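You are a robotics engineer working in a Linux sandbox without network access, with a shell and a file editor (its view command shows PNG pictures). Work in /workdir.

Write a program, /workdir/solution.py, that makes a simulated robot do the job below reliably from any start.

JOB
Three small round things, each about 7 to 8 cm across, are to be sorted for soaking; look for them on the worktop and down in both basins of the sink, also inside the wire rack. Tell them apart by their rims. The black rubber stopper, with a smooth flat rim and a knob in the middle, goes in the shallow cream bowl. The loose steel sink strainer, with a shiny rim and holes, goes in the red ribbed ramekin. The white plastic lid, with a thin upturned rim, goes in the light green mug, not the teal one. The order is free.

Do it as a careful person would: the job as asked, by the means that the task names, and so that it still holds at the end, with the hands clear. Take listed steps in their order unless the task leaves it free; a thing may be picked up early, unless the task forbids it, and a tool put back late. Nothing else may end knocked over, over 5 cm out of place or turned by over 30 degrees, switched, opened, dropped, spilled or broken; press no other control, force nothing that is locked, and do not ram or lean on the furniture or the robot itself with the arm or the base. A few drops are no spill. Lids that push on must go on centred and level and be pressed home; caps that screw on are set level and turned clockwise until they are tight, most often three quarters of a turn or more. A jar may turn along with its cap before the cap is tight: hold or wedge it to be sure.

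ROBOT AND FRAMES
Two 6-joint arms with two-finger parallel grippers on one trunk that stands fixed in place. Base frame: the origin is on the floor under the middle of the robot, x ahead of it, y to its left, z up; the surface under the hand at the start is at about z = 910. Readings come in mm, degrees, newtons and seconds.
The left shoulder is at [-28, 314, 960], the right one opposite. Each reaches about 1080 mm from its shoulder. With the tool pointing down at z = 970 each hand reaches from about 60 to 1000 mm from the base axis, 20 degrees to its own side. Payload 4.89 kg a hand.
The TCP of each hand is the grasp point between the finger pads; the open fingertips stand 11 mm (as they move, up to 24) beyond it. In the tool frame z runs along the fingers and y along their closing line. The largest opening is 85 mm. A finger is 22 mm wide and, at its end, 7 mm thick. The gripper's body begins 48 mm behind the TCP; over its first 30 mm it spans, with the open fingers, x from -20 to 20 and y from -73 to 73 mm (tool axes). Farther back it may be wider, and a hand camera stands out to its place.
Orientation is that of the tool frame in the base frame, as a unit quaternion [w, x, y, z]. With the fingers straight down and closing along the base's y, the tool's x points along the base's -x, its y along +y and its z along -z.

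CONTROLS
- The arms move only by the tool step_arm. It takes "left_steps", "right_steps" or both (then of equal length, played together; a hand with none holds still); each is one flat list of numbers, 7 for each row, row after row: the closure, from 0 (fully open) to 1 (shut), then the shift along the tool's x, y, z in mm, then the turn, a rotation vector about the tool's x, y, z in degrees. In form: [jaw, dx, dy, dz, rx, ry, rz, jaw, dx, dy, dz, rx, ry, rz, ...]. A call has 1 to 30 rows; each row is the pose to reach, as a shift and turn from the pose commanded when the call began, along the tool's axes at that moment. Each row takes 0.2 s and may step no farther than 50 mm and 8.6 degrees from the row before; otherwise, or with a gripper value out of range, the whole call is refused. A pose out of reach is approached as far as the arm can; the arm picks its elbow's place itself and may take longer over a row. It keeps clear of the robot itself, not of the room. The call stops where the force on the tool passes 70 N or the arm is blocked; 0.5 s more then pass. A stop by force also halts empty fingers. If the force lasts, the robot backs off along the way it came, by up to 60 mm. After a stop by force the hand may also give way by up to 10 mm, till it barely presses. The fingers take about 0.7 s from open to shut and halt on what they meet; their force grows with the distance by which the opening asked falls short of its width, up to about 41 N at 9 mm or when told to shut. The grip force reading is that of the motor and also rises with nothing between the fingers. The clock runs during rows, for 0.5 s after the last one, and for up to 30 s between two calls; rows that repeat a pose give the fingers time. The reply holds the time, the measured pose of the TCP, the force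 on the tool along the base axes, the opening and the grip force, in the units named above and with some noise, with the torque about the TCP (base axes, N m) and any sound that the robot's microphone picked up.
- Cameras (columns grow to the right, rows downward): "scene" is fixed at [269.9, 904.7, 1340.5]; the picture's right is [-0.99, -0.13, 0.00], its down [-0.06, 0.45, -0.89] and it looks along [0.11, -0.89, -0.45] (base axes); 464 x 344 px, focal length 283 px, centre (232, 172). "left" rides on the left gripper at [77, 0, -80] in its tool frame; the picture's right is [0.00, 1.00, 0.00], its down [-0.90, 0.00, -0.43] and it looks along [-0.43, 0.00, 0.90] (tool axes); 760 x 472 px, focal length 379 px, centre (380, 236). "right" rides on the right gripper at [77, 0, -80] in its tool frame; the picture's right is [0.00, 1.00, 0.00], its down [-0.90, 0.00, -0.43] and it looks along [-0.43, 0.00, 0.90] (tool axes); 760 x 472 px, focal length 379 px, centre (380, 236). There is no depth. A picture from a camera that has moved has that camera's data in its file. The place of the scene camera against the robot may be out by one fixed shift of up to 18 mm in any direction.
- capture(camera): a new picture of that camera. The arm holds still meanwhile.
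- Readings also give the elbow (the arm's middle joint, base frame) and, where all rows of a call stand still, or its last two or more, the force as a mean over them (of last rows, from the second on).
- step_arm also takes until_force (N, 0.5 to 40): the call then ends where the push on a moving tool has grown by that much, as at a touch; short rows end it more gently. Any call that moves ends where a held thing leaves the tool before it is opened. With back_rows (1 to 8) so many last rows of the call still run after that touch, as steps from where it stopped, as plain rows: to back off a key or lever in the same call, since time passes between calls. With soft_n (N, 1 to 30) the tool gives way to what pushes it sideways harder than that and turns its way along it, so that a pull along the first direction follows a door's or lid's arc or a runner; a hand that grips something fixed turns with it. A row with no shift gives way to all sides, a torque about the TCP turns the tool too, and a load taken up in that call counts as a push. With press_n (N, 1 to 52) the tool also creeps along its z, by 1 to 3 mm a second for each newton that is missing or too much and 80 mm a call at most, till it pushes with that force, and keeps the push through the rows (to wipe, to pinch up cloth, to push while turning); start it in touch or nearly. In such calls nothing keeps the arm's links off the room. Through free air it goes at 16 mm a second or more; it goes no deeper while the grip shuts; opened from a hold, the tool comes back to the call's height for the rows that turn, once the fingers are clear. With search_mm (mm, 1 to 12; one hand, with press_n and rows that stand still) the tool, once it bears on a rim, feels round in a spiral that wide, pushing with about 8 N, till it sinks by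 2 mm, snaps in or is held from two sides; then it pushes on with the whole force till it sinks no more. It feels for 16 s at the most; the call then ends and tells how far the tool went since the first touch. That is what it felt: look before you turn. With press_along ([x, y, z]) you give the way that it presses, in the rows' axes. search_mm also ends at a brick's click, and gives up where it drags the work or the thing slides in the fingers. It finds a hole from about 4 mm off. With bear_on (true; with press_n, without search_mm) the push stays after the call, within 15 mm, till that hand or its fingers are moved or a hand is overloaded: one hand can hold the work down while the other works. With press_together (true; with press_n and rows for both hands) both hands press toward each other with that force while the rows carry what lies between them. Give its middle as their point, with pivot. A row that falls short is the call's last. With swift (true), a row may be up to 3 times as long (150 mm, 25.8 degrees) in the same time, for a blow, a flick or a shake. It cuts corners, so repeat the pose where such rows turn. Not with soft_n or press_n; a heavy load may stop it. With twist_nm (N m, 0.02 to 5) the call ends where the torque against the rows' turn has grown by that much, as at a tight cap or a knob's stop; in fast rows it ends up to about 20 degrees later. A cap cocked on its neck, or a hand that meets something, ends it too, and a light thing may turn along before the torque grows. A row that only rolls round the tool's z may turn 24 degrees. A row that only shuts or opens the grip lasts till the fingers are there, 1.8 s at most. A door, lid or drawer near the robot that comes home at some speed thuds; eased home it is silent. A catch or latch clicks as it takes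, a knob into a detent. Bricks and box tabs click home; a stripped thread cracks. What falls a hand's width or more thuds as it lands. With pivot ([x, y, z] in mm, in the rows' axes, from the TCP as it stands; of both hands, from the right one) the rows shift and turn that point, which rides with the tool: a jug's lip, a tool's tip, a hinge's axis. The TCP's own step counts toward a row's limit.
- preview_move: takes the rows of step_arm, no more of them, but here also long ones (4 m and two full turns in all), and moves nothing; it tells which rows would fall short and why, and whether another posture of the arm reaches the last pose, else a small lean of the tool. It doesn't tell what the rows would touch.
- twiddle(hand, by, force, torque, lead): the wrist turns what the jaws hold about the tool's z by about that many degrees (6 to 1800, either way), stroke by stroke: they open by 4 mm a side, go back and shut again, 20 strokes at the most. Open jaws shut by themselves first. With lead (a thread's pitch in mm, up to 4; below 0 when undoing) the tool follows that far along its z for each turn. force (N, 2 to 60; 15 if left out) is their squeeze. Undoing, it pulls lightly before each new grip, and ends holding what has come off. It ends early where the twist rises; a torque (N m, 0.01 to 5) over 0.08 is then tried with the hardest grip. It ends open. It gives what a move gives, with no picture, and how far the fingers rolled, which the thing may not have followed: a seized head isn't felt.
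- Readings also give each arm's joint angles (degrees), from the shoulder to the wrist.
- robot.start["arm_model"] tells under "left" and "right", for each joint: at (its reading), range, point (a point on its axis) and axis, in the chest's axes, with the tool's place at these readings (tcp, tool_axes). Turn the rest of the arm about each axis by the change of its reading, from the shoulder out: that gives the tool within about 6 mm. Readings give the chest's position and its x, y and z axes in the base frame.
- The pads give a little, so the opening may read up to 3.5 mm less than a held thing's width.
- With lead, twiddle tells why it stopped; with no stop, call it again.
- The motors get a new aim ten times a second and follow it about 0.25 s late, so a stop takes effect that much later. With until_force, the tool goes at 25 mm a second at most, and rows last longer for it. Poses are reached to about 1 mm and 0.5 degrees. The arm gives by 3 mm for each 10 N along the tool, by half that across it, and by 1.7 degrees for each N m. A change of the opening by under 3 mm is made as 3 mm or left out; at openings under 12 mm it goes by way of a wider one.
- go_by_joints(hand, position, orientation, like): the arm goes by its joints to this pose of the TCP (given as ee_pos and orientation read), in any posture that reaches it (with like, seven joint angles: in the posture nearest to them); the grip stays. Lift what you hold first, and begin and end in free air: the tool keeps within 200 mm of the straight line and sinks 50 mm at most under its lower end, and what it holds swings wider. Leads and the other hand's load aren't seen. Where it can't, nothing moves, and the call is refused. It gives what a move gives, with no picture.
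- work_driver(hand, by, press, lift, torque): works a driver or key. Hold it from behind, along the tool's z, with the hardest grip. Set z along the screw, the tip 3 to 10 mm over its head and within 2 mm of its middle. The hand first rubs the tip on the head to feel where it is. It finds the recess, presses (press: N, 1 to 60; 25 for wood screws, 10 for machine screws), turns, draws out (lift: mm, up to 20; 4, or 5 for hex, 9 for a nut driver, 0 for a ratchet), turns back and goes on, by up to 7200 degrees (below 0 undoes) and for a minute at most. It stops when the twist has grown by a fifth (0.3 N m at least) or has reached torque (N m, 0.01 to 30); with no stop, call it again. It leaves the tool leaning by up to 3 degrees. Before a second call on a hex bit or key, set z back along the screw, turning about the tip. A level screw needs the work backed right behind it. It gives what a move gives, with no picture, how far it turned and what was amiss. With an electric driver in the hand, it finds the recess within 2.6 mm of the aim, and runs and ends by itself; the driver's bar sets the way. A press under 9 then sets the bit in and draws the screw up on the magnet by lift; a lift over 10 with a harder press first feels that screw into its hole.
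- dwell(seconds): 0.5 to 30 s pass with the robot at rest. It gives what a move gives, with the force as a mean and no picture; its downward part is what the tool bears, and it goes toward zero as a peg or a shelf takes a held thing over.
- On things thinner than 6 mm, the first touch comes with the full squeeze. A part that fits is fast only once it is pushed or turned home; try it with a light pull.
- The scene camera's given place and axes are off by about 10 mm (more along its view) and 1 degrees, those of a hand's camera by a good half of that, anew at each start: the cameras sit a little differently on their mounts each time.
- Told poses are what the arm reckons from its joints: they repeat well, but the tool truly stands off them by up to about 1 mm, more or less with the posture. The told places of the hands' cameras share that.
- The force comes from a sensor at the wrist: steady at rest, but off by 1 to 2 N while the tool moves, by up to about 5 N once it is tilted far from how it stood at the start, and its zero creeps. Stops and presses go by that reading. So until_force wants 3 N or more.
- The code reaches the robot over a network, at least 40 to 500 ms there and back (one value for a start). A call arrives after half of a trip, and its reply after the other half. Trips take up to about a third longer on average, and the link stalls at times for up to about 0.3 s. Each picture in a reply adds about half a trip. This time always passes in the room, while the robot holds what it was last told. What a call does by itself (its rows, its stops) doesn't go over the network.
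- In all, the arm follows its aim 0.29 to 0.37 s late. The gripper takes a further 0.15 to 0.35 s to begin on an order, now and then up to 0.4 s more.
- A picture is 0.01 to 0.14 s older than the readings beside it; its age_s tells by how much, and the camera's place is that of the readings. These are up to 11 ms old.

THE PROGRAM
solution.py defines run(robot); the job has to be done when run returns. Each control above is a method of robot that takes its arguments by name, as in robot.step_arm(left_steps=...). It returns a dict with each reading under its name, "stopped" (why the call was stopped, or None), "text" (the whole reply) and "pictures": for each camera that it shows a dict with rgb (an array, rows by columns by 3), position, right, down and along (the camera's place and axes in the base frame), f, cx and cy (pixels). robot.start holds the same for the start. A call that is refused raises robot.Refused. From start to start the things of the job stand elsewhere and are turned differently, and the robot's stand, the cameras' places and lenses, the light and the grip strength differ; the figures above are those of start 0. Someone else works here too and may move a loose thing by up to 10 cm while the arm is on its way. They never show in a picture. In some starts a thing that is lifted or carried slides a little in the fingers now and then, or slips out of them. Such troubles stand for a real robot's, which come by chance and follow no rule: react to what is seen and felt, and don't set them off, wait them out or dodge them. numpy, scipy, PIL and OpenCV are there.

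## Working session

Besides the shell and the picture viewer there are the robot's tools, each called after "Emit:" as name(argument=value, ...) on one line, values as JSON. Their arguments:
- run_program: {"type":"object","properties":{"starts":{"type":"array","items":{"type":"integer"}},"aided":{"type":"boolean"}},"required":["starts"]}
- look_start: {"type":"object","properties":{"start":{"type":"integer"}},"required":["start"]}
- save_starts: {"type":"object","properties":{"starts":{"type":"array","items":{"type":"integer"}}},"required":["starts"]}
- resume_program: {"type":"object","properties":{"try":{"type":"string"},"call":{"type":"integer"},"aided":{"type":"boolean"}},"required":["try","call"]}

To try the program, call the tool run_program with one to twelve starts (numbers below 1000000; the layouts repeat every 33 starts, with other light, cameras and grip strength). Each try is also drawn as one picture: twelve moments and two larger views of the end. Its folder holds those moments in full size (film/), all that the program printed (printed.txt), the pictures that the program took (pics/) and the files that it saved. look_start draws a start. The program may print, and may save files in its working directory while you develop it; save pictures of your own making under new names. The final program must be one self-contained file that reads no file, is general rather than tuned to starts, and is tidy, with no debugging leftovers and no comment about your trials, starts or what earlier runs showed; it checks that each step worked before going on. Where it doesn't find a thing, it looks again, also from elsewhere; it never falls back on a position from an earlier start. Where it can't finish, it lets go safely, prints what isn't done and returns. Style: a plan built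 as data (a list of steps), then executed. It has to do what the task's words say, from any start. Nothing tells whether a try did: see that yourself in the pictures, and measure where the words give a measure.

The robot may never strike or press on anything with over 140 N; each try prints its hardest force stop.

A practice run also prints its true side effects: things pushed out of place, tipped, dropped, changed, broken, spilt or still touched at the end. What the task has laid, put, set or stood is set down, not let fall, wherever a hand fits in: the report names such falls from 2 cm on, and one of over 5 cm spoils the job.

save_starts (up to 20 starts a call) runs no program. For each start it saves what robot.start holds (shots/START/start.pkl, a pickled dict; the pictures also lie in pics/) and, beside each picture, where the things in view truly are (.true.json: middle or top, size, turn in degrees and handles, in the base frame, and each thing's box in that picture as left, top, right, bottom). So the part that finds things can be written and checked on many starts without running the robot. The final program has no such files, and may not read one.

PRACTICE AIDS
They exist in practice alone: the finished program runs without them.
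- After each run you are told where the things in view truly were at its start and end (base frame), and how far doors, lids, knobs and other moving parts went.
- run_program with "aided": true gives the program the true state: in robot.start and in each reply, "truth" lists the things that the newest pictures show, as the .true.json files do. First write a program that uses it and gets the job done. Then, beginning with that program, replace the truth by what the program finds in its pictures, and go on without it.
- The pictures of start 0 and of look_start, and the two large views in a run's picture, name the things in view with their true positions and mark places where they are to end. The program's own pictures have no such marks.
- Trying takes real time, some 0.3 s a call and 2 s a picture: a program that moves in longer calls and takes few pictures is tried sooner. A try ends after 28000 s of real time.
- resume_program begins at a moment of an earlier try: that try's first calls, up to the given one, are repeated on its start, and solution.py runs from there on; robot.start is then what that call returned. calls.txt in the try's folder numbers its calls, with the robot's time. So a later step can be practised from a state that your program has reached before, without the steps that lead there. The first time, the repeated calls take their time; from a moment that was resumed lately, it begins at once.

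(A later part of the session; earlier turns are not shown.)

```bash
cd /workdir && cat src/p1*.py
```

```text
"""Sort the sink stopper, the sink strainer and the plastic lid into their dishes.

Lengths are in mm. Poses are in the robot's base frame. The kitchen is described in the
sink's frame: the origin is the middle of the sink's front edge, the first axis runs to the
back, the second to the left. Every loose thing of the job is found in the pictures.
"""
import contextlib
import copy
import itertools
from dataclasses import dataclass

import cv2
import numpy as np
from scipy import ndimage, optimize
from scipy.spatial.transform import Rotation

UP = np.array([0.0, 0.0, 1.0])

# ---------------------------------------------------------------- the kitchen and its things

WORKTOP, WORKTOP_UNDERSIDE, WORKTOP_FRONT = 910.0, 880.0, -122.0
SINK_LENGTH, SINK_HALF_WIDTH, BASIN_FLOOR, DIVIDER_TOP = 460.0, 390.0, 638.0, 772.0
RACK_MIDDLE, RACK_HALF, RACK_FLOOR, RACK_TOP = (224.0, -189.0), (189.0, 158.0), 655.0, 755.0
DRAIN = (327.0, 151.0)

# Room that the arms leave alone, as capsules (one end, other end, radius).
KEEP_OUT = [
    ((513, 0, 910), (513, 0, 1210), 40),         # tap: riser, arc, spout and lever
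    ((513, 0, 1210), (480, 8, 1280), 32),
    ((480, 8, 1280), (416, 25, 1303), 32),
    ((416, 25, 1303), (345, 43, 1270), 32),
    ((345, 43, 1270), (303, 54, 1170), 34),
    ((513, 0, 1070), (453, -107, 1131), 28),
    ((520, -290, 915), (520, 370, 915), 65),     # ledge behind the sink
    ((530, 367, 910), (510, 367, 1000), 50),     # soap dispenser
    ((720, 230, 950), (720, 230, 960), 150),     # fruit bowl
    ((602, -346, 910), (602, -346, 1100), 80),   # vase and flowers
    ((602, -346, 1300), (602, -346, 1380), 185),
    ((428, -773, 910), (428, -773, 985), 55),    # back row of the worktop
    ((608, -810, 910), (608, -810, 1030), 60),
    ((518, -983, 910), (518, -983, 1040), 80),
    ((548, -1263, 910), (548, -1263, 980), 160),
    ((860, -1300, 1000), (860, -600, 1000), 190),
]


@dataclass(frozen=True)
class Thing:
    """A thing to be sorted, and how the fingers take it. Heights count from its foot."""
    name: str
    radius: float
    height: float
    width: float       # between the pads
    squeeze: float     # the opening that is asked for to hold it
    opening: float     # on the way in and out
    grip_z: float      # middle of the part that is gripped
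    tips_z: float      # lowest point of the fingertips
    side_lean: int     # degrees that the tool may lean along its closing line
    slack: float       # degrees that the thing may be off level when it is let go
    off_centre: float = 0    # how far beside its middle the pads take it
    handle: float = 0

    def distance(self, offsets):
        return corner_distance(norm(offsets[:, :2]) - self.radius, offsets[:, 2] - self.height)


@dataclass(frozen=True)
class Dish:
    """A dish on the worktop. Heights count from the worktop."""
    name: str
    radius: float
    height: float
    handle: float      # how far anything stands out beyond the rim
    seat_z: float      # where the foot of its thing is when the fingers open
    leeway: float      # a touch more than this over the seat is a touch on the rim
    narrow: bool       # too narrow for the fingers with the thing between them

    def distance(self, offsets):
        out = norm(offsets[:, :2]) - self.radius
        return corner_distance(np.maximum(-4 - out, out), offsets[:, 2] - self.height)


STOPPER = Thing("sink stopper", 40.5, 25, 30, 18, 60, 17, 10.5, 0, 12)
UPTURNED_STOPPER = Thing("upturned sink stopper", 40.5, 25, 66, 48, 85, 21, 9, 0, 15, 20)
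STRAINER = Thing("sink strainer", 41, 31, 12, 0, 23, 25, 10.5, 15, 8)
LID = Thing("plastic lid", 31, 10, 62, 49, 80, 6, 1.5, 0, 45)
TURNED_OVER = {STOPPER: UPTURNED_STOPPER, UPTURNED_STOPPER: STOPPER}    # what a fall may make of a thing
BOWL = Dish("cream bowl", 87, 45, 0, 8, 28, False)
RAMEKIN = Dish("red ramekin", 44.5, 46, 0, 24, 17, False)
MUG = Dish("light green mug", 42.5, 90, 40, 90, 6, True)

# Sights: a place in the sink's frame, the camera's distance, the slant of the view (mm back and
# to the left for each mm down) and the spin of the hand in degrees (None for any).
RIGHT_WORKTOP_SIGHTS = [
    ((150, -760, WORKTOP), 480, (0.15, 0), 0), ((120, -560, WORKTOP), 450, (0.15, 0.2), 80),
    ((100, -640, WORKTOP), 340, (0.5, 0), 0), ((130, -720, WORKTOP), 400, (0, -0.2), -80),
    ((60, -560, WORKTOP), 330, (0, 0), 40), ((60, -760, WORKTOP), 330, (0.3, 0), -40),
]
LEFT_WORKTOP_SIGHTS = [
    ((100, -450, WORKTOP), 450, (0.1, -0.2), 0), ((100, -480, WORKTOP), 420, (0.15, -0.2), 80),
    ((60, -500, WORKTOP), 330, (0.3, -0.5), 0), ((80, -480, WORKTOP), 370, (0, 0), -80),
    ((60, -560, WORKTOP), 330, (0, -0.2), 40), ((60, -560, WORKTOP), 330, (0.3, -0.3), -40),
]
SINK_SIGHTS = [((224, -210, 700), 400, slant, None)
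               for slant in ((0, 0), (0, 0.4), (0.4, 0), (-0.3, 0), (0, -0.45))]
SINK_SIGHTS += [((210, 200, BASIN_FLOOR), 460, (0.1, 0), None)]
SEARCH_SIGHTS = [((a, b, WORKTOP), 420, (0.2, 0), None) for a in (20, 300) for b in (-560, -860)]
SEARCH_SIGHTS += [((-40, b, WORKTOP), 400, (0, 0), None) for b in (-220, 150)]
SEARCH_SIGHTS += [((120, 520, WORKTOP), 420, (0.2, 0), None), ((100, -1120, WORKTOP), 420, (0, 0), None)]
SEARCH_SIGHTS += [((a, b, BASIN_FLOOR if b > 0 else RACK_FLOOR), 370, (0, 0), None)
                  for a in (130, 320) for b in (-280, -120, 130, 270)]

# Places for a held thing to pass: along the strip in front of the sink, and over the worktop.
CARRY_SPOTS = [(WORKTOP_FRONT / 2, b, WORKTOP + 60) for b in range(-440, 400, 75)]
CARRY_SPOTS += [(a, b, WORKTOP + 95) for a in range(-40, 400, 70) for b in range(-460, -1000, -70)]

# The room that the arms keep on their way: more as long as the sink's place is not sure.
WIDE_MARGIN, MARGIN = 70.0, 30.0

PLAN = [
    ("find_sink", {}),
    ("calibrate", {"hand": "right", "sights": RIGHT_WORKTOP_SIGHTS}),
    ("place_sink", {"margin": WIDE_MARGIN}),
    ("calibrate", {"hand": "left", "sights": LEFT_WORKTOP_SIGHTS}),
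    ("place_sink", {"margin": MARGIN}),
    ("survey", {"hand": "left", "sights": SINK_SIGHTS}),
    ("place_sink", {"margin": MARGIN}),
    ("map_room", {"items": [BOWL, MUG, RAMEKIN, LID, STOPPER, STRAINER]}),
    ("sort", {"thing": LID, "dish": MUG}),
    ("sort", {"thing": STOPPER, "dish": BOWL}),
    ("sort", {"thing": STRAINER, "dish": RAMEKIN}),
    ("review", {}),
    ("clear_hands", {}),
]
ATTEMPTS = 10


class Trouble(Exception):
    """Something did not go as planned."""


class NoWay(Trouble):
    """An arm cannot get to where it is wanted."""


class Hopeless(Trouble):
    """Trying again would not help."""


class Blocked(Hopeless):
    """An arm has met something on a way that seemed free."""


class Lost(Trouble):
    """A thing or dish has to be looked for, beginning at a place."""

    def __init__(self, item, place, why):
        super().__init__(f"the {item.name} {why}")
        self.item, self.place = item, place


# ---------------------------------------------------------------- geometry

def dot(u, v):
    return np.einsum("...i,...i", u, v)


def norm(v):
    return np.sqrt(dot(v, v))


def turn_z(angle):
    return Rotation.from_rotvec([0, 0, angle]).as_matrix()


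def tool_axes(angles):
    """Tool axes for rows of (yaw, pitch, roll) in degrees; all zero is straight down."""
    turned = Rotation.from_euler("ZYX", np.asarray(angles) * [1, -1, 1], degrees=True)
    return turned.as_matrix() * [-1, 1, -1]


def capsule_distance(points, a, b, radius):
    line, rel = b - a, points - a
    t = np.clip(dot(rel, line) / dot(line, line), 0, 1)
    return norm(rel - t[..., None] * line) - radius


def corner_distance(u, v):
    """Signed distance to the solid where both u and v are negative."""
    return np.where(np.minimum(u, v) > 0, np.sqrt(u * u + v * v), np.maximum(u, v))


def circle(radius, count):
    angle = np.arange(count) * 2 * np.pi / count
    return radius * np.column_stack([np.cos(angle), np.sin(angle), np.zeros(count)])


# ---------------------------------------------------------------- the arms

def link_angle(gap):
    return np.arcsin((gap / 2 - 5.65) / 57.4)


def finger_reach(gap):
    """How far the fingertips stand beyond the TCP at this opening."""
    return 57.4 * np.cos(link_angle(gap)) - 32.9


def hand_balls(gap):
    """The hand as balls (x, y, z, radius) in its tool frame, without the very fingertips."""
    tip, swing = finger_reach(gap), link_angle(85.3) - link_angle(gap)
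    knuckle = np.array([30.6 + 31.5 * np.cos(swing) + 4.1 * np.sin(swing),
                        -83.5 + 31.5 * np.sin(swing) - 4.1 * np.cos(swing)])
    joint = np.array([gap / 2 + 25.5, tip - 51])
    finger = [(gap / 2 + 7, tip - 20), (gap / 2 + 8, tip - 35), (gap / 2 + 10, tip - 48)]
    finger += list(np.linspace(joint, knuckle, 5))
    balls = [(x, side * y, z, 8) for y, z in finger for side in (-1, 1) for x in (-6, 6)]
    balls += [(0, y, z, 21) for y, z in ((0, -65), (-22, -82), (22, -82), (-24, -100), (24, -100))]
    balls += [(0, 0, z, 43) for z in (-128, -155, -190, -225, -262)]
    balls += [(81, 0, -100, 24), (52, 0, -115, 12), (-45, 0, -95, 21), (-45, 0, -114, 21)]
    return np.array(balls, float)


@dataclass
class Hold:
    """A held thing with its foot and its upright axis in the tool frame."""
    thing: Thing
    foot: np.ndarray
    axes: np.ndarray

    def balls(self):
        ring = circle(self.thing.radius - 12, 10) + 12 * UP
        return np.column_stack([self.foot + ring @ self.axes.T, np.full(len(ring), 12.0)])


class Arm:
    """One arm. A posture is (bearing, upper arm, forearm, wrist link, side lean, spin) in rad."""
    UPPER, FORE, WRIST, TOOL, OFFSET = 425.0, 392.0, 100.0, 242.0, 134.0
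    TRAVEL = np.array([650.0, 550.0, 400.0, 220.0, 220.0, 70.0])    # mm of motion for each rad

    def __init__(self, name, start):
        self.name = name
        self.side = 1 if name == "left" else -1
        self.base = np.add(start["chest position"], start["arm_model"][name]["point"][0])
        self.mount = np.zeros(6)    # correction of the camera's told place and axes
        self.white = np.full(3, 200, np.float32)    # the worktop's colour in this camera
        self.misses = []            # tool poses in which the fingers got hold of nothing
        self.closure = 0.0
        self.hold = None
        self.read(start)

    def read(self, reply):
        w, x, y, z = reply[self.name + "_orientation"]
        self.tcp = np.array(reply[self.name + "_ee_pos"], float)
        self.axes = Rotation.from_quat([x, y, z, w]).as_matrix()
        self.gap = float(np.clip(reply[self.name + "_finger_gap"], 0, 85.3))
        self.posture = self.solve(self.tcp, self.axes)[0]

    @staticmethod
    def plane(bearing):
        out = np.stack([np.cos(bearing), np.sin(bearing), 0 * bearing], -1)
        return out, np.cross(UP, out)

    def chain(self, posture):
        """The links as capsules, the TCP and the tool axes."""
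        out, left = self.plane(posture[..., 0])
        sin, cos = np.sin(posture)[..., None], np.cos(posture)[..., None]
        upper, fore, link = (out * sin[..., i, :] + UP * cos[..., i, :] for i in (1, 2, 3))
        inward = -self.side * left
        z = np.cross(left, link) * cos[..., 4, :] - inward * sin[..., 4, :]
        x = -link * cos[..., 5, :] + np.cross(z, link) * sin[..., 5, :]
        shoulder = self.base + 138 * inward
        elbow = self.base + 7 * inward + self.UPPER * upper
        wrist = elbow + self.FORE * fore
        bend = wrist + (self.OFFSET - 7) * inward
        head = bend + self.WRIST * link
        links = [(shoulder, elbow + 131 * inward, 58), (elbow, elbow + 140 * inward, 64),
                 (elbow, wrist, 53), (wrist - 30 * inward, bend, 54), (bend - 10 * link, head, 52)]
        return links, head + self.TOOL * z, np.stack([x, np.cross(z, x), z], -1)

    def solve(self, tcp, axes):
        """The elbow-up posture for each pose, and whether the joints allow it."""
        x, z = axes[..., 0], axes[..., 2]
        head = tcp - self.TOOL * z - self.base
        span = np.maximum(np.hypot(head[..., 0], head[..., 1]), self.OFFSET)
        bearing = np.arctan2(head[..., 1], head[..., 0]) + self.side * np.arcsin(self.OFFSET / span)
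        out, left = self.plane(bearing)
        lean = np.arcsin(self.side * dot(z, left))
        pitch = np.arctan2(-z[..., 2], dot(z, out))
        link = out * np.sin(pitch)[..., None] + UP * np.cos(pitch)[..., None]
        spin = np.arctan2(dot(x, np.cross(z, link)), -dot(x, link))
        r, h = dot(head - self.WRIST * link, out), dot(head - self.WRIST * link, UP)
        cos = (r * r + h * h - self.UPPER ** 2 - self.FORE ** 2) / (2 * self.UPPER * self.FORE)
        bend = np.arccos(np.clip(cos, -1, 1))
        upper = np.arctan2(r, h) - np.arctan2(self.FORE * np.sin(bend),
                                              self.UPPER + self.FORE * np.cos(bend))
        posture = np.stack([bearing, upper, upper + bend, pitch, lean, spin], -1)
        return posture, self.allows(posture) & (span > self.OFFSET + 25)

    @staticmethod
    def allows(posture):
        bearing, upper, fore, pitch, lean, spin = np.degrees(np.moveaxis(posture, -1, 0))
        return ((abs(bearing) < 130) & (abs(upper - 15) < 85) & (abs(fore - upper - 84) < 72)
                & (abs(pitch - 90) < 65) & (abs(lean) < 50) & (abs(spin) < 170))

    def capsules(self):
        """The whole arm as it stands, for the other arm to keep off."""
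        links, tcp, axes = self.chain(self.posture)
        return links + [(tcp - 30 * axes[:, 2], tcp - self.TOOL * axes[:, 2], 95),
                        (self.base - 160 * UP, self.base + 10 * UP, 75)]

    def clearance(self, posture, room, gap, hold=None):
        """The least distance from the arm and its load to anything else, for each posture."""
        links, tcp, axes = self.chain(posture)
        balls = hand_balls(gap) if hold is None else np.vstack([hand_balls(gap), hold.balls()])
        hand = tcp[:, None] + balls[:, :3] @ np.swapaxes(axes, 1, 2)
        points, radii = [hand], [balls[:, 3]]
        for (a, b, radius), count, first in zip(links, (4, 2, 10, 5, 4), (0.4, 0, 0, 0, 0)):
            points.append(np.stack([a + t * (b - a) for t in np.linspace(first, 1, count)], 1))
            radii.append(np.full(count, radius))
        radii = np.concatenate(radii)
        free = room.distance(np.concatenate(points, 1).reshape(-1, 3), self, room.margin + 75)
        free = np.min(free.reshape(-1, len(radii)) - radii, 1)
        (shoulder, elbow, radius), big = links[0], balls[:, 3] > 20
        own = [(shoulder[:, None], elbow[:, None], radius + 10),
               (self.base, shoulder[:, None], 75), (self.base - 160 * UP, self.base, 80)]
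        for capsule in own:
            free = np.minimum(free, np.min(capsule_distance(hand[:, big], *capsule) - balls[big, 3], 1))
        # The shoulder's housing dips below the worktop. It moves little, so it needs less room.
        for point in (self.base + 1.3 * (shoulder - self.base), shoulder + 0.2 * (elbow - shoulder)):
            free = np.minimum(free, 4 * (room.furniture_distance(point) - 62))
        return free


# ---------------------------------------------------------------- what the arms must not touch

def outside_rack(local):
    """How far places in the sink's frame lie outside the rack's rim."""
    u, v = (abs(local[..., i] - RACK_MIDDLE[i]) - RACK_HALF[i] for i in (0, 1))
    return np.maximum(np.maximum(u, v), (u + v + 38) / np.sqrt(2))


class Room:
    """The kitchen as far as it is known: the sink's place, the things seen, the rack's load."""
    CELL, GRID_CORNER, GRID_SHAPE = 4.0, np.array([0.0, -390.0, 650.0]), (116, 98, 60)

    def __init__(self, arms):
        self.arms = arms
        self.places = {}        # thing or dish -> its foot
        self.margin = WIDE_MARGIN
        self.rack_load = None   # distance to what lies in the rack, on a grid
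        self.handle_way = None  # the level direction in which the mug's handle stands out
        self.set_sink((0, 0, 0))

    def without(self, thing, arms=False):
        """The same room with a thing taken out, and with the arms out of each other's way."""
        room = copy.copy(self)
        room.places = {item: foot for item, foot in self.places.items() if item is not thing}
        room.arms = [] if arms else self.arms
        return room

    def set_sink(self, pose):
        self.sink = np.array(pose, float)
        self.origin, self.axes = np.array([pose[0], pose[1], 0.0]), turn_z(pose[2])

    def to_sink(self, points):
        return (points - self.origin) @ self.axes

    def to_base(self, points):
        return np.asarray(points, float) @ self.axes.T + self.origin

    def zone_floor(self, point):
        """The height of what a thing at this place stands on."""
        a, b, _ = self.to_sink(point)
        if not (0 < a < SINK_LENGTH and abs(b) < SINK_HALF_WIDTH):
            return WORKTOP
        return BASIN_FLOOR if b > 0 else RACK_FLOOR

    def handle_distance(self, dish, offsets):
        """The distance to a dish's handle, which counts as all round unless its side is known."""
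        out = norm(offsets[..., :2]) - dish.radius
        ring = corner_distance(np.maximum(-4 - out, out - dish.handle), offsets[..., 2] - dish.height + 10)
        if self.handle_way is None:
            return ring
        along = np.maximum(offsets @ self.handle_way, 0)[..., None] * self.handle_way
        return np.maximum(ring, norm((offsets - along)[..., :2]) - 10)

    def way_from_under(self, thing):
        """The level shift that brings a thing out from under the rims and handles next to it."""
        shift = np.zeros(3)
        for dish, foot in self.places.items():
            away = (self.places[thing] - foot) * (1 - UP)
            if isinstance(dish, Dish) and norm(away) > 0.8 * dish.radius:
                reach = dish.radius + dish.handle * (self.handle_distance(dish, away) < thing.radius)
                shift += away * max((reach + thing.radius + 6) / norm(away) - 1, 0)
        return shift

    def kept_out(self, point):
        local = self.to_sink(point)
        return any(capsule_distance(local, np.array(a), np.array(b), radius) < -20 for a, b, radius in KEEP_OUT)

    def furniture_distance(self, points):
        a, b, z = np.moveaxis(self.to_sink(points), -1, 0)
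        inset = 3 + 20 * np.clip((WORKTOP_UNDERSIDE - z) / 240, 0, 1)
        wall = np.minimum(np.minimum(a, SINK_LENGTH - a), SINK_HALF_WIDTH - abs(b)) - inset
        top = corner_distance(np.maximum(wall, WORKTOP_FRONT - a), z - WORKTOP)
        divider = corner_distance(abs(b) - 20, z - DIVIDER_TOP - 3)
        return np.minimum(np.minimum(top, divider), z - BASIN_FLOOR)

    def rack_distance(self, local):
        outside = outside_rack(local)
        slope = 0.22 * np.maximum(RACK_TOP - local[..., 2], 0)
        free = corner_distance(abs(outside + slope) - 2, local[..., 2] - RACK_TOP)
        if self.rack_load is None:
            return np.minimum(free, corner_distance(outside, local[..., 2] - RACK_TOP - 80))
        cell = np.moveaxis((local - self.GRID_CORNER) / self.CELL, -1, 0)
        load = ndimage.map_coordinates(self.rack_load, cell, order=1, cval=200)
        return np.minimum(free, load)

    def distance(self, points, arm, enough):
        """The distance from each point to the nearest obstacle; beyond enough it is not exact."""
        free = self.furniture_distance(points)
        low = points[:, 2] < WORKTOP
        free[low] = np.minimum(free[low], self.rack_distance(self.to_sink(points[low])))
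        x, y, z = points.T.copy()

        def round_about(a, b, reach):
            (x0, y0, z0), (x1, y1, z1) = np.minimum(a, b) - reach, np.maximum(a, b) + reach
            return np.flatnonzero((x > x0) & (x < x1) & (y > y0) & (y < y1) & (z > z0) & (z < z1))

        capsules = [(self.to_base(a), self.to_base(b), radius) for a, b, radius in KEEP_OUT]
        capsules.append((700 * UP, 1700 * UP, 70))    # the robot's mast
        capsules += [c for other in self.arms if other is not arm for c in other.capsules()]
        for a, b, radius in capsules:
            near = round_about(a, b, radius + enough)
            free[near] = np.minimum(free[near], capsule_distance(points[near], a, b, radius))
        for item, foot in self.places.items():
            near = round_about(foot, foot + item.height * UP, item.radius + item.handle + enough)
            free[near] = np.minimum(free[near], item.distance(points[near] - foot))
            if item.handle:
                free[near] = np.minimum(free[near], self.handle_distance(item, points[near] - foot))
        return free


def find_route(arm, start, goal, room):
    """Postures that lead from the start to the goal without touching anything."""
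    rng = np.random.default_rng(0)
    ends = np.minimum(arm.clearance(np.array([start, goal]), room, arm.gap, arm.hold), room.margin) - 2
    hand_ends = room.to_sink(arm.chain(np.array([start, goal]))[1])
    front = min(WORKTOP_FRONT + 80, hand_ends[:, 0].min() - 10) if arm.hold else -np.inf

    def length(a, b):
        return norm((a - b) * Arm.TRAVEL)

    def passable(way):
        wanted = np.minimum(ends[0] + 0.12 * length(way, start), ends[1] + 0.12 * length(way, goal))
        free = arm.clearance(way, room, arm.gap, arm.hold) >= np.minimum(wanted, room.margin)
        return free & (room.to_sink(arm.chain(way)[1])[:, 0] > front)

    def straight(a, b):
        return passable(np.linspace(a, b, int(length(a, b) / 18) + 2)).all()

    def shortened(way):
        for _ in range(70):
            if len(way) < 3:
                break
            i, j = np.sort(rng.choice(len(way) - 1, 2, replace=False))
            a, b = (way[k] + rng.random() * (way[k + 1] - way[k]) for k in (i, j))
            if straight(a, b):
                way = way[:i + 1] + [a, b] + way[j + 1:]
        kept = [way[0]]
        for via, following in zip(way[1:], way[2:]):
            if not straight(kept[-1], following):
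                kept.append(via)
        return kept[1:] + way[-1:]

    if straight(start, goal):
        return [goal]
    share = np.clip(rng.uniform(-0.3, 1.3, (2500, 1)), 0, 1)
    spread = np.linspace(100, 400, 2500)[:, None] * [1, 1, 1, 0.12, 0.12, 0.08] / Arm.TRAVEL
    aims = start + share * (goal - start) + rng.normal(0, spread)
    trees = [[[start]], [[goal]]]    # ways that grow from either end until two of them meet
    for turn, aim in enumerate(aims[Arm.allows(aims)]):
        own, other = trees[turn % 2], trees[1 - turn % 2]
        way = own[np.argmin(length(np.array([way[-1] for way in own]), aim))]
        new = way[-1] + (aim - way[-1]) * min(1, rng.uniform(60, 260) / length(aim, way[-1]))
        if straight(way[-1], new):
            own.append(way + [new])
            mate = other[np.argmin(length(np.array([way[-1] for way in other]), new))]
            if straight(new, mate[-1]):
                whole = own[-1] + mate[::-1]
                return shortened(whole[::-1] if turn % 2 else whole)
    raise NoWay(f"the {arm.name} arm has no free way")
```

```bash
cd /workdir && for f in $(grep -l "plastic lid slipped" runs/0{19,2[0-6],30,4}*/printed.txt); do d=$(dirname $f); echo "== $d: $(grep -c 'plastic lid slipped' $f)"; awk '{printf "%s:%s%s ", $1, $2, ($4=="capture"?"C":"")} NR>62{exit}' $d/calls.txt | cut -d' ' -f33-; echo; done; grep -h -B3 -A12 "plastic lid slipped" runs/0{1,2,3}*/trace.txt | grep -v "^--" | cut -c1-170 | head -150
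```

```text
== runs/019_start993: 1
33:133.3 34:134.9 35:138.7 36:138.8C 37:144.2 38:146.2 39:149.0 40:150.6 41:153.2 42:153.3C 43:156.2 44:159.2 45:159.3C 46:164.6 47:166.5 48:169.3 49:176.3 50:177.6 51:177.8C 52:179.6 53:184.5 54:185.8 55:187.6 56:190.2 57:195.6 58:195.7C 59:198.7 60:208.8 61:213.0 62:213.2C 63:220.3 

== runs/019_start995: 1
33:139.3 34:139.7C 35:145.1 36:147.3 37:149.5 38:152.4 39:154.2 40:157.1 41:157.4C 42:160.1 43:160.3C 44:166.0 45:168.2 46:171.1 47:175.8 48:176.0C 49:178.4 50:182.2 51:185.3 52:185.5C 53:190.8 54:191.0C 55:196.5 56:196.8C 57:203.3 58:205.4 59:212.3 60:212.6C 61:219.9 62:222.9 63:226.6 

== runs/019_start996: 1
33:139.6 34:139.8C 35:145.1 36:147.6 37:150.5 38:152.4 39:155.6 40:155.8C 41:159.1 42:162.3 43:162.5C 44:167.9 45:169.8 46:172.7 47:179.8 48:181.5 49:181.7C 50:183.7 51:188.7 52:190.2 53:192.1 54:194.6 55:200.1 56:200.3C 57:206.8 58:208.7 59:215.6 60:218.1 61:218.3C 62:225.5 63:227.0 

== runs/022_start1016: 1
33:138.7 34:140.9 35:145.2 36:145.6C 37:151.7 38:153.9 39:156.9 40:160.0 41:163.0 42:163.4C 43:167.0 44:171.2 45:171.6C 46:177.3 47:179.3 48:182.3 49:184.9 50:185.3C 51:187.8 52:193.2 53:194.8 54:197.0 55:199.6 56:202.3 57:202.7C 58:208.9 59:211.1 60:218.3 61:220.8 62:221.2C 63:228.7 

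== runs/022_start1018: 1
33:137.9 34:144.8 35:145.1C 36:148.6 37:148.9C 38:151.7 39:154.9 40:155.2C 41:160.8 42:162.9 43:165.9 44:170.7 45:171.0C 46:173.0 47:176.4 48:176.7C 49:183.4 50:183.8C 51:188.5 52:188.9C 53:196.0 54:198.2 55:205.8 56:208.3 57:208.7C 58:216.1 59:219.0 60:222.8 61:230.4 62:234.5 63:239.4 

== runs/022_start1022: 1
33:137.3 34:139.2 35:144.2 36:144.5C 37:150.1 38:152.1 39:155.1 40:159.7 41:160.0C 42:162.3 43:166.9 44:169.8 45:170.0C 46:173.3 47:173.6C 48:176.7 49:177.0C 50:182.7 51:184.7 52:191.4 53:191.7C 54:198.9 55:200.9 56:204.6 57:212.0 58:217.1 59:217.3C 60:219.3 61:219.5C 62:221.6 63:226.2 

== runs/022_start1039: 2
33:133.0 34:140.8 35:143.0 36:143.2C 37:148.3 38:150.3 39:152.3 40:155.4 41:155.6C 42:158.4 43:161.5 44:161.7C 45:166.9 46:168.7 47:171.5 48:173.9 49:179.3 50:179.5C 51:182.8 52:186.2 53:186.3C 54:191.9 55:193.9 56:196.7 57:200.5 58:200.7C 59:202.7 60:207.8 61:209.2 62:211.0 63:213.4 

== runs/023_start2015: 1
33:134.8 34:139.8 35:139.9C 36:145.3 37:147.2 38:150.1 39:155.4 40:155.6C 41:157.5 42:157.7C 43:159.7 44:162.8 45:165.5 46:165.7C 47:169.4 48:169.6C 49:172.8 50:172.9C 51:175.4 52:183.6 53:186.5 54:186.6C 55:193.7 56:196.3 57:199.8 58:207.0 59:209.9 60:210.1C 61:212.2 62:217.0 63:218.9 

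== runs/023_start2023: 1
33:139.8 34:145.8 35:146.3C 36:151.9 37:154.8 38:157.8 39:160.7 40:161.2C 41:164.4 42:167.6 43:168.0C 44:173.9 45:176.1 46:179.2 47:186.4 48:188.5 49:188.9C 50:191.4 51:196.6 52:198.2 53:200.2 54:203.0 55:208.0 56:208.4C 57:215.8 58:217.8 59:224.3 60:224.8C 61:232.2 62:234.5 63:238.3 

== runs/024_start2034: 2
33:139.8 34:141.7 35:146.2 36:146.4C 37:151.8 38:153.9 39:156.7 40:158.7 41:161.4 42:161.6C 43:165.0 44:168.1 45:168.3C 46:173.8 47:175.9 48:178.7 49:181.4 50:184.7 51:185.0C 52:189.0 53:189.3C 54:192.7 55:192.9C 56:199.8 57:201.8 58:208.8 59:210.4 60:210.7C 61:217.8 62:219.2 63:222.1 

== runs/025_start1000: 1
33:126.7 34:132.5 35:132.7C 36:138.1 37:139.9 38:142.8 39:149.8 40:151.3 41:157.4 42:157.5C 43:169.8 44:170.0C 45:180.7 46:180.9C 47:189.5 48:189.6C 49:195.8 50:196.0C 51:203.1 52:203.3C 53:211.4 54:211.6C 55:220.9 56:221.0C 57:229.5 58:229.7C 59:245.3 60:247.1 61:253.5 62:253.6C 63:261.0 

== runs/026_start3003: 1
33:128.3 34:130.0 35:133.7 36:133.8C 37:136.0 38:136.1C 39:141.6 40:143.3 41:145.7 42:148.3 43:148.4C 44:152.0 45:152.1C 46:157.2 47:157.3C 48:160.8 49:160.9C 50:163.1 51:163.2C 52:166.6 53:166.7C 54:170.4 55:170.5C 56:176.8 57:177.0C 58:183.5 59:183.6C 60:189.2 61:189.3C 62:193.9 63:194.0C 

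== runs/026_start3009: 1
33:139.7 34:146.5 35:146.7C 36:152.0 37:153.9 38:156.7 39:159.3 40:162.2 41:162.3C 42:165.4 43:168.5 44:168.6C 45:174.3 46:176.2 47:179.0 48:184.3 49:184.4C 50:186.4 51:191.2 52:192.6 53:194.4 54:196.8 55:202.2 56:202.3C 57:206.4 58:206.6C 59:211.1 60:211.3C 61:213.7 62:213.8C 63:218.0 

== runs/030_start5007: 1
33:133.3 34:135.2 35:141.1 36:141.4C 37:147.0 38:149.1 39:152.0 40:154.3 41:156.8 42:157.1C 43:160.0 44:163.1 45:163.4C 46:169.1 47:171.2 48:174.1 49:178.2 50:178.5C 51:180.8 52:185.8 53:187.4 54:189.3 55:191.8 56:194.2 57:194.4C 58:200.0 59:201.9 60:207.8 61:208.0C 62:215.5 63:217.6 

== runs/040_start6049: 1
33:124.4 34:130.1 35:130.1C 36:135.1 37:136.9 38:139.6 39:146.5 40:147.8 41:153.7 42:153.8C 43:157.5 44:157.5C 45:160.5 46:160.5C 47:167.5 48:169.3 49:175.5 50:175.5C 51:182.6 52:183.9 53:185.9 54:187.8 55:191.2 56:193.3 57:195.9 58:196.0C 59:198.6 60:198.6C 61:205.7 62:207.0 63:208.8 

== runs/040_start6093: 1
33:136.9 34:138.8 35:143.3 36:143.5C 37:149.0 38:150.8 39:153.7 40:156.8 41:159.7 42:159.9C 43:163.8 44:164.0C 45:167.2 46:167.4C 47:173.8 48:175.9 49:182.8 50:184.5 51:184.7C 52:192.0 53:193.4 54:196.3 55:200.0 56:207.2 57:211.9 58:212.1C 59:214.2 60:218.8 61:220.9 62:223.3 63:230.2 

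== runs/041_start7002: 1
33:137.8 34:144.8 35:145.0C 36:150.5 37:152.4 38:155.3 39:162.6 40:162.8C 41:164.9 42:171.0 43:171.3C 44:175.4 45:175.7C 46:179.7 47:179.9C 48:188.2 49:189.9 50:191.8 51:198.8 52:201.3 53:201.6C 54:208.6 55:210.7 56:213.7 57:217.4 58:220.2 59:227.2 60:229.7 61:230.0C 62:237.4 63:240.5 

== runs/041_start7004: 1
33:98.7C 34:134.5 35:136.2 36:143.0 37:143.1C 38:148.6 39:150.5 40:153.1 41:156.0 42:156.2C 43:159.5 44:159.7C 45:165.7 46:165.9C 47:168.2 48:168.4C 49:170.6 50:170.7C 51:174.9 52:175.1C 53:178.7 54:178.8C 55:186.8 56:193.6 57:195.3 58:195.4C 59:202.7 60:204.5 61:209.5 62:209.6C 63:215.9 

[38 t159 cpu1] take ['plastic lid'] right tcp [ 444.5  -97.6 1019.8] lean 0 gap 61.2 F [-0.2, 0.1, -0.2] 
   call 39 STOPPED stopped in row 6 (right hand): the held thing left the tool; the commanded pose is now the measured one 85.2 49.1
[39 t161 cpu0] put_in ['light green mug'] right tcp [ 582.7  -99.5 1074.2] lean 1 gap 49.1 F [-0.7, 0.4, 0.3] -> raised
the plastic lid slipped out of the fingers
[43 t168 cpu1] look_for ['plastic lid']  -> False
      pic 17 light green mug 1.16 [ 846.9 -295.3  910. ] err [ 0.2 -0.8  0. ]
      inside plastic lid 0.39 truth False
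      pic 18 light green mug 1.20 [ 846.9 -293.7  910. ] err [0.2 0.8 0. ]
      inside plastic lid 0.42 truth False
      pic 19 light green mug 1.09 [ 848.7 -297.1  910. ] err [ 2.  -2.7  0. ]
      inside plastic lid 0.51 truth False
[49 t181 cpu1] lies_in ['plastic lid', 'light green mug']  -> False
[105 t395 cpu13] look_for ['plastic lid']  -> False
[181 t753 cpu15] look_for ['plastic lid']  -> False
[181 t753 cpu28] search ['plastic lid']  -> raised
sort: the plastic lid is nowhere to be seen
[39 t148 cpu1] take ['plastic lid'] right tcp [ 434.6  -19.  1020.2] lean 0 gap 61.2 F [0.9, 0.0, 0.1] 
   call 40 STOPPED stopped in row 25 (right hand): the held thing left the tool; the commanded pose is now the measured one 85.1 49.1
[40 t153 cpu0] put_in ['light green mug'] right tcp [ 764.3 -566.7 1100.9] lean 0 gap 49.1 F [0.5, -0.3, 0.2] -> raised
the plastic lid slipped out of the fingers
      pic 16 light green mug 1.24 [ 753.4 -585.4  910. ] err [-1.2 -0.3  0. ]
      inside plastic lid 0.37 truth False
      pic 17 light green mug 1.38 [ 754.4 -584.2  910. ] err [-0.2  1.   0. ]
      inside plastic lid 0.36 truth False
      pic 18 light green mug 1.15 [ 754.5 -585.6  910. ] err [-0.  -0.5  0. ]
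      inside plastic lid 0.35 truth False
[46 t162 cpu1] lies_in ['plastic lid', 'light green mug']  -> False
      pic 23 plastic lid 0.57 [ 747.4 -478.5  910. ] err [0.4 1.5 0. ]
[56 t182 cpu3] look_for ['plastic lid']  -> True
[56 t182 cpu3] search ['plastic lid']  
[56 t182 cpu0] choose_leg ['plastic lid', 'light green mug']  -> ('right', None)
[57 t185 cpu0] set_gap [] right tcp [ 516.7 -684.4 1230.5] lean 11 gap 80.5 F [1.0, -0.4, 1.3] 
[47 t163 cpu1] take ['plastic lid'] right tcp [ 318.5    8.2 1019.8] lean 0 gap 61.1 F [0.0, 0.2, -1.0] 
   call 48 STOPPED stopped in row 19 (right hand): the held thing left the tool; the commanded pose is now the measured one 85.1 49.5
[48 t168 cpu0] put_in ['light green mug'] right tcp [ 540.4 -451.6 1102.8] lean 1 gap 49.5 F [0.0, -0.2, 0.1] -> raised
the plastic lid slipped out of the fingers
      pic 17 light green mug 1.26 [ 515.4 -449.7  910. ] err [-0.3  1.5  0. ]
      inside plastic lid 0.31 truth False
      pic 18 light green mug 1.20 [ 516.  -449.9  910. ] err [0.4 1.4 0. ]
      inside plastic lid 0.42 truth False
      pic 19 light green mug 1.14 [ 516.9 -450.7  910. ] err [1.3 0.6 0. ]
      inside plastic lid 0.33 truth False
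[54 t176 cpu1] lies_in ['plastic lid', 'light green mug']  -> False
      pic 20 plastic lid 0.80 [ 534.2 -336.   910. ] err [0.2 0.  0. ]
[56 t178 cpu1] look_for ['plastic lid']  -> True
[56 t178 cpu1] search ['plastic lid']  
[56 t178 cpu0] choose_leg ['plastic lid', 'light green mug']  -> ('right', None)
[57 t181 cpu0] set_gap [] right tcp [ 592.3 -464.5 1191.9] lean 16 gap 80.5 F [0.0, -0.7, 0.9] 
[38 t142 cpu1] take ['plastic lid'] right tcp [ 417.4  -79.4 1019.8] lean 0 gap 62.0 F [0.4, -0.2, -0.5] 
   call 39 STOPPED stopped in row 5 (right hand): the held thing left the tool; the commanded pose is now the measured one 85.3 49.1
[39 t144 cpu0] put_in ['light green mug'] right tcp [ 482.4 -168.1 1042.6] lean 0 gap 49.1 F [0.7, -0.1, -0.2] -> raised
the plastic lid slipped out of the fingers
      pic 15 plastic lid 0.85 [ 448.2 -112.2  910. ] err [-0.8 -1.2  0. ]
[41 t146 cpu0] look_for ['plastic lid']  -> True
[41 t146 cpu0] choose_leg ['plastic lid', 'light green mug']  -> ('right', None)
[42 t149 cpu0] set_gap [] right tcp [ 533.6 -154.5 1191.4] lean 16 gap 79.9 F [1.7, -0.7, -0.5] 
      pic 16 plastic lid 1.41 [ 447.9 -112.   910. ] err [-1.1 -1.   0. ]
[45 t158 cpu0] feel_towards [] right tcp [ 448.8 -111.7  930.1] lean 0 gap 79.9 F [0.6, -0.3, 0.1] aim [ 447.9 -112.   930.1] -> False
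[46 t160 cpu0] set_gap [] right tcp [ 448.7 -111.7  930.1] lean 0 gap 62.0 F [0.4, -0.5, 0.1] 
[47 t162 cpu1] take ['plastic lid'] right tcp [ 447.5 -111.7 1020.2] lean 0 gap 62.0 F [0.8, -0.3, -0.4] 
      in hand off [-0.2  0.2  0.8] tilt 1 model 0.8
      pic 17 light green mug 1.28 [ 620. -427.  910.] err [-0.4  0.6  0. ]
[51 t174 cpu0] feel_towards [] right tcp [ 621.2 -427.4 1017.4] lean 0 gap 60.8 F [0.3, 0.1, -0.6] aim [ 620.8 -427.2 1006.6] -> True
[53 t177 cpu0] set_gap [] right tcp [ 621.4 -427.4 1021.3] lean 0 gap 79.9 F [0.3, -0.4, -0.5] 
[37 t146 cpu1] take ['plastic lid'] right tcp [ 752.6 -240.4 1020.2] lean 0 gap 61.2 F [0.9, 0.3, 0.2] 
   call 38 STOPPED stopped in row 8 (right hand): the held thing left the tool; the commanded pose is now the measured one 85.2 49.2
[38 t148 cpu0] put_in ['light green mug'] right tcp [ 884.5 -309.8 1025.3] lean 0 gap 49.2 F [0.5, 0.3, 0.1] -> raised
the plastic lid slipped out of the fingers
      pic 15 plastic lid 0.91 [ 848.2 -257.5  910. ] err [-0.8  0.5  0. ]
[40 t153 cpu1] look_for ['plastic lid']  -> True
[40 t153 cpu0] choose_leg ['plastic lid', 'light green mug']  -> ('right', None)
[41 t157 cpu0] set_gap [] right tcp [ 846.1 -271.6 1192. ] lean 16 gap 80.4 F [1.4, 0.2, 0.0] 
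      pic 16 plastic lid 1.51 [ 848.3 -257.4  910. ] err [-0.7  0.6  0. ]
[44 t169 cpu0] feel_towards [] right tcp [ 848.7 -257.   930.5] lean 0 gap 80.0 F [1.0, 0.3, 1.1] aim [ 848.3 -257.4  930.1] -> False
[45 t171 cpu0] set_gap [] right tcp [ 848.6 -257.   930.8] lean 0 gap 61.2 F [1.3, 0.2, 1.6] 
[46 t174 cpu1] take ['plastic lid'] right tcp [ 848.1 -258.2 1018.9] lean 0 gap 61.2 F [0.9, 0.2, 0.4] 
      in hand off [-0.7  0.5 -0.9] tilt 2 model 0.6
      pic 17 light green mug 1.22 [ 774.3 -538.   910. ] err [0.8 1.1 0. ]
[50 t185 cpu0] feel_towards [] right tcp [ 775.1 -538.5 1018.5] lean 0 gap 61.2 F [0.7, 0.3, 2.3] aim [ 774.6 -538.1 1006.6] -> True
[52 t189 cpu0] set_gap [] right tcp [ 775.4 -538.5 1020.7] lean 0 gap 80.0 F [1.1, 0.0, 1.0] 
      pic 16 light green mug 1.02 [ 801.6 -701.9  910. ] err [-1.   1.8 -0. ]
   call 42 STOPPED stopped in row 4 (right hand): the held thing left the tool; the commanded pose is now the measured one 85.2 49.2
[42 t164 cpu1] put_in ['light green mug'] right tcp [ 803.8 -703.6 1111.4] lean 0 gap 49.2 F [0.7, -0.2, -0.3] -> raised
the plastic lid slipped out of the fingers
      pic 17 light green mug 1.34 [ 802.4 -701.9  910. ] err [-0.2  1.8 -0. ]
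      inside plastic lid 0.61 truth False
      pic 18 light green mug 1.26 [ 803.6 -701.4  910. ] err [ 1.   2.3 -0. ]
      inside plastic lid 0.43 truth False
      pic 19 light green mug 1.17 [ 803.5 -702.7  910. ] err [ 0.8  1.  -0. ]
      inside plastic lid 0.57 truth False
[48 t176 cpu1] lies_in ['plastic lid', 'light green mug']  -> False
      pic 20 plastic lid 0.87 [ 971.9 -724.   910. ] err [ 0.9  1.  -0. ]
[50 t180 cpu1] look_for ['plastic lid']  -> True
[50 t180 cpu1] search ['plastic lid']  
[50 t180 cpu0] choose_leg ['plastic lid', 'light green mug']  -> ('right', None)
[51 t184 cpu0] set_gap [] right tcp [ 766.9 -742.4 1191.2] lean 16 gap 80.4 F [1.6, 0.3, -0.8] 
      pic 19 light green mug 1.11 [ 848.2 -296.3  910. ] err [ 1.5 -1.9  0. ] at [ 324. -559.  910.] tilt 0
   call 59 STOPPED stopped in row 5 (right hand): the held thing left the tool; the commanded pose is now the measured one 85.2 48.8
[59 t214 cpu0] put_in ['light green mug'] right tcp [ 849.8 -296.5 1110.3] lean 0 gap 48.8 F [0.4, 0.2, -0.4] -> raised
the plastic lid slipped out of the fingers
[63 t225 cpu2] look_for ['plastic lid']  -> False
      pic 22 light green mug 1.34 [ 847.  -295.3  910. ] err [ 0.4 -0.9  0. ] at [ 324. -559.  910.] tilt 0
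      inside plastic lid 1.42 truth True
[65 t230 cpu0] lies_in ['plastic lid', 'light green mug']  -> True
[65 t230 cpu1] choose_leg ['sink stopper', 'cream bowl']  -> ('left', None)
[67 t240 cpu0] set_gap [] left tcp [ 305.3  504.4 1316.5] lean 0 gap 60.4 F [0.2, 0.8, 0.3] 
      pic 23 sink stopper 1.53 [703.6 441.3 638. ] err [0.6 0.3 0. ] at [180. 176. 638.] tilt 0
[71 t256 cpu0] feel_towards [] left tcp [704.9 439.6 673.8] lean 5 gap 60.4 F [0.2, 0.9, 0.3] aim [704.8 440.2 673.1] -> False
[72 t259 cpu0] set_gap [] left tcp [705.1 440.3 674.1] lean 5 gap 26.4 F [-0.3, 0.9, 3.3] 
[73 t262 cpu0] take ['sink stopper'] left tcp [713.3 431.4 812.2] lean 5 gap 26.4 F [-0.1, 1.0, -1.1] 
  DROP sink stopper [ 118. -563. 1009.]
[76 t275 cpu1] put_in ['cream bowl'] left tcp [ 653.6 -299.2 1042.9] lean 15 gap 42.3 F [0.3, 0.3, 0.1] -> raised
[57 t191 cpu1] take ['plastic lid'] right tcp [ 438.3  -26.9 1019.8] lean 0 gap 61.6 F [0.8, 0.0, -0.1] 
   call 58 STOPPED stopped in row 6 (right hand): the held thing left the tool; the commanded pose is now the measured one 85.1 49.1
[58 t193 cpu0] put_in ['light green mug'] right tcp [ 467.9 -137.9  991.2] lean 1 gap 49.1 F [0.4, 0.0, 0.4] -> raised
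the plastic lid slipped out of the fingers
      pic 20 plastic lid 0.81 [463.6 -86.2 910. ] err [-1.4 -0.2  0. ] at [ -57. -300.  910.] tilt 0
[60 t196 cpu1] look_for ['plastic lid']  -> True
[60 t196 cpu0] choose_leg ['plastic lid', 'light green mug']  -> ('right', None)
[61 t199 cpu0] set_gap [] right tcp [ 520.  -123.7 1192. ] lean 16 gap 80.5 F [1.0, 0.2, 0.2] 
      pic 21 plastic lid 1.40 [463.7 -86.1 910. ] err [-1.3 -0.1  0. ] at [ -57. -300.  910.] tilt 0
[64 t207 cpu0] feel_towards [] right tcp [464.4 -86.1 929.6] lean 0 gap 79.9 F [0.5, 0.2, 0.3] aim [463.7 -86.1 930.1] -> False
[65 t209 cpu0] set_gap [] right tcp [464.5 -86.1 929.6] lean 0 gap 61.6 F [1.0, 0.0, 0.5] 
  DROP plastic lid [ -59. -301. 1000.]
[66 t212 cpu1] take ['plastic lid'] right tcp [ 464.2  -85.4 1019.7] lean 0 gap 74.3 F [0.4, -0.4, 0.2] -> raised
the plastic lid dropped
      pic 22 plastic lid 0.82 [463.7 -86.5 910. ] err [-0.3 -0.5  0. ] at [ -58. -300.  910.] tilt 0
[68 t215 cpu1] look_for ['plastic lid']  -> True
[38 t143 cpu1] take ['plastic lid'] right tcp [ 340.1  -73.4 1020.1] lean 0 gap 61.1 F [0.3, 0.7, 0.2] 
   call 39 STOPPED stopped in row 8 (right hand): the held thing left the tool; the commanded pose is now the measured one 85.1 49.2
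[39 t146 cpu0] put_in ['light green mug'] right tcp [ 361.2 -225.4 1012.7] lean 0 gap 49.2 F [0.4, -0.3, 0.4] -> raised
the plastic lid slipped out of the fingers
      pic 15 plastic lid 0.85 [ 326.1 -200.3  910. ] err [0.1 0.7 0. ] at [ -46. -467.  910.] tilt 0
[41 t149 cpu1] look_for ['plastic lid']  -> True
[41 t149 cpu0] choose_leg ['plastic lid', 'light green mug']  -> ('right', None)
[42 t152 cpu0] set_gap [] right tcp [ 413.7 -211.1 1191.3] lean 16 gap 80.5 F [0.6, -1.2, 1.3] 
      pic 16 plastic lid 1.38 [ 326.4 -200.3  910. ] err [0.4 0.7 0. ] at [ -46. -467.  910.] tilt 0
[45 t161 cpu0] feel_towards [] right tcp [ 327.  -199.9  930. ] lean 0 gap 79.9 F [0.8, -0.4, 0.0] aim [ 326.4 -200.3  930.1] -> False
[46 t163 cpu0] set_gap [] right tcp [ 327.  -199.9  930.2] lean 0 gap 61.7 F [0.7, -0.4, 0.3] 
[47 t166 cpu1] take ['plastic lid'] right tcp [ 326.5 -200.1 1020.4] lean 0 gap 61.7 F [0.5, -0.6, -0.8] 
  DROP plastic lid [ 128. -660. 1069.]
[48 t169 cpu0] put_in ['light green mug'] right tcp [ 556.9 -461.8 1112.2] lean 0 gap 74.2 F [-0.4, -0.2, -0.6] -> raised
the plastic lid dropped
      pic 17 plastic lid 0.69 [ 459.6 -342.8  910. ] err [0.6 1.2 0. ] at [  87. -610.  910.] tilt 0
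[54 t184 cpu0] set_gap [] right tcp [ 637.5 -341.1  930.8] lean 0 gap 61.1 F [-0.1, 0.6, 0.4] 
   call 55 STOPPED stopped in row 9 (right hand): the held thing left the tool; the commanded pose is now the measured one 85.2 49.3
[55 t186 cpu1] take ['plastic lid'] right tcp [ 637.5 -341.2 1020.9] lean 0 gap 49.3 F [0.8, 0.3, -0.6] -> raised
the plastic lid slipped out of the fingers
      pic 19 plastic lid 0.85 [ 637.5 -339.5  910. ] err [-0.5 -0.5  0. ] at [ 115. -652.  910.] tilt 0
[57 t189 cpu1] look_for ['plastic lid']  -> True
```

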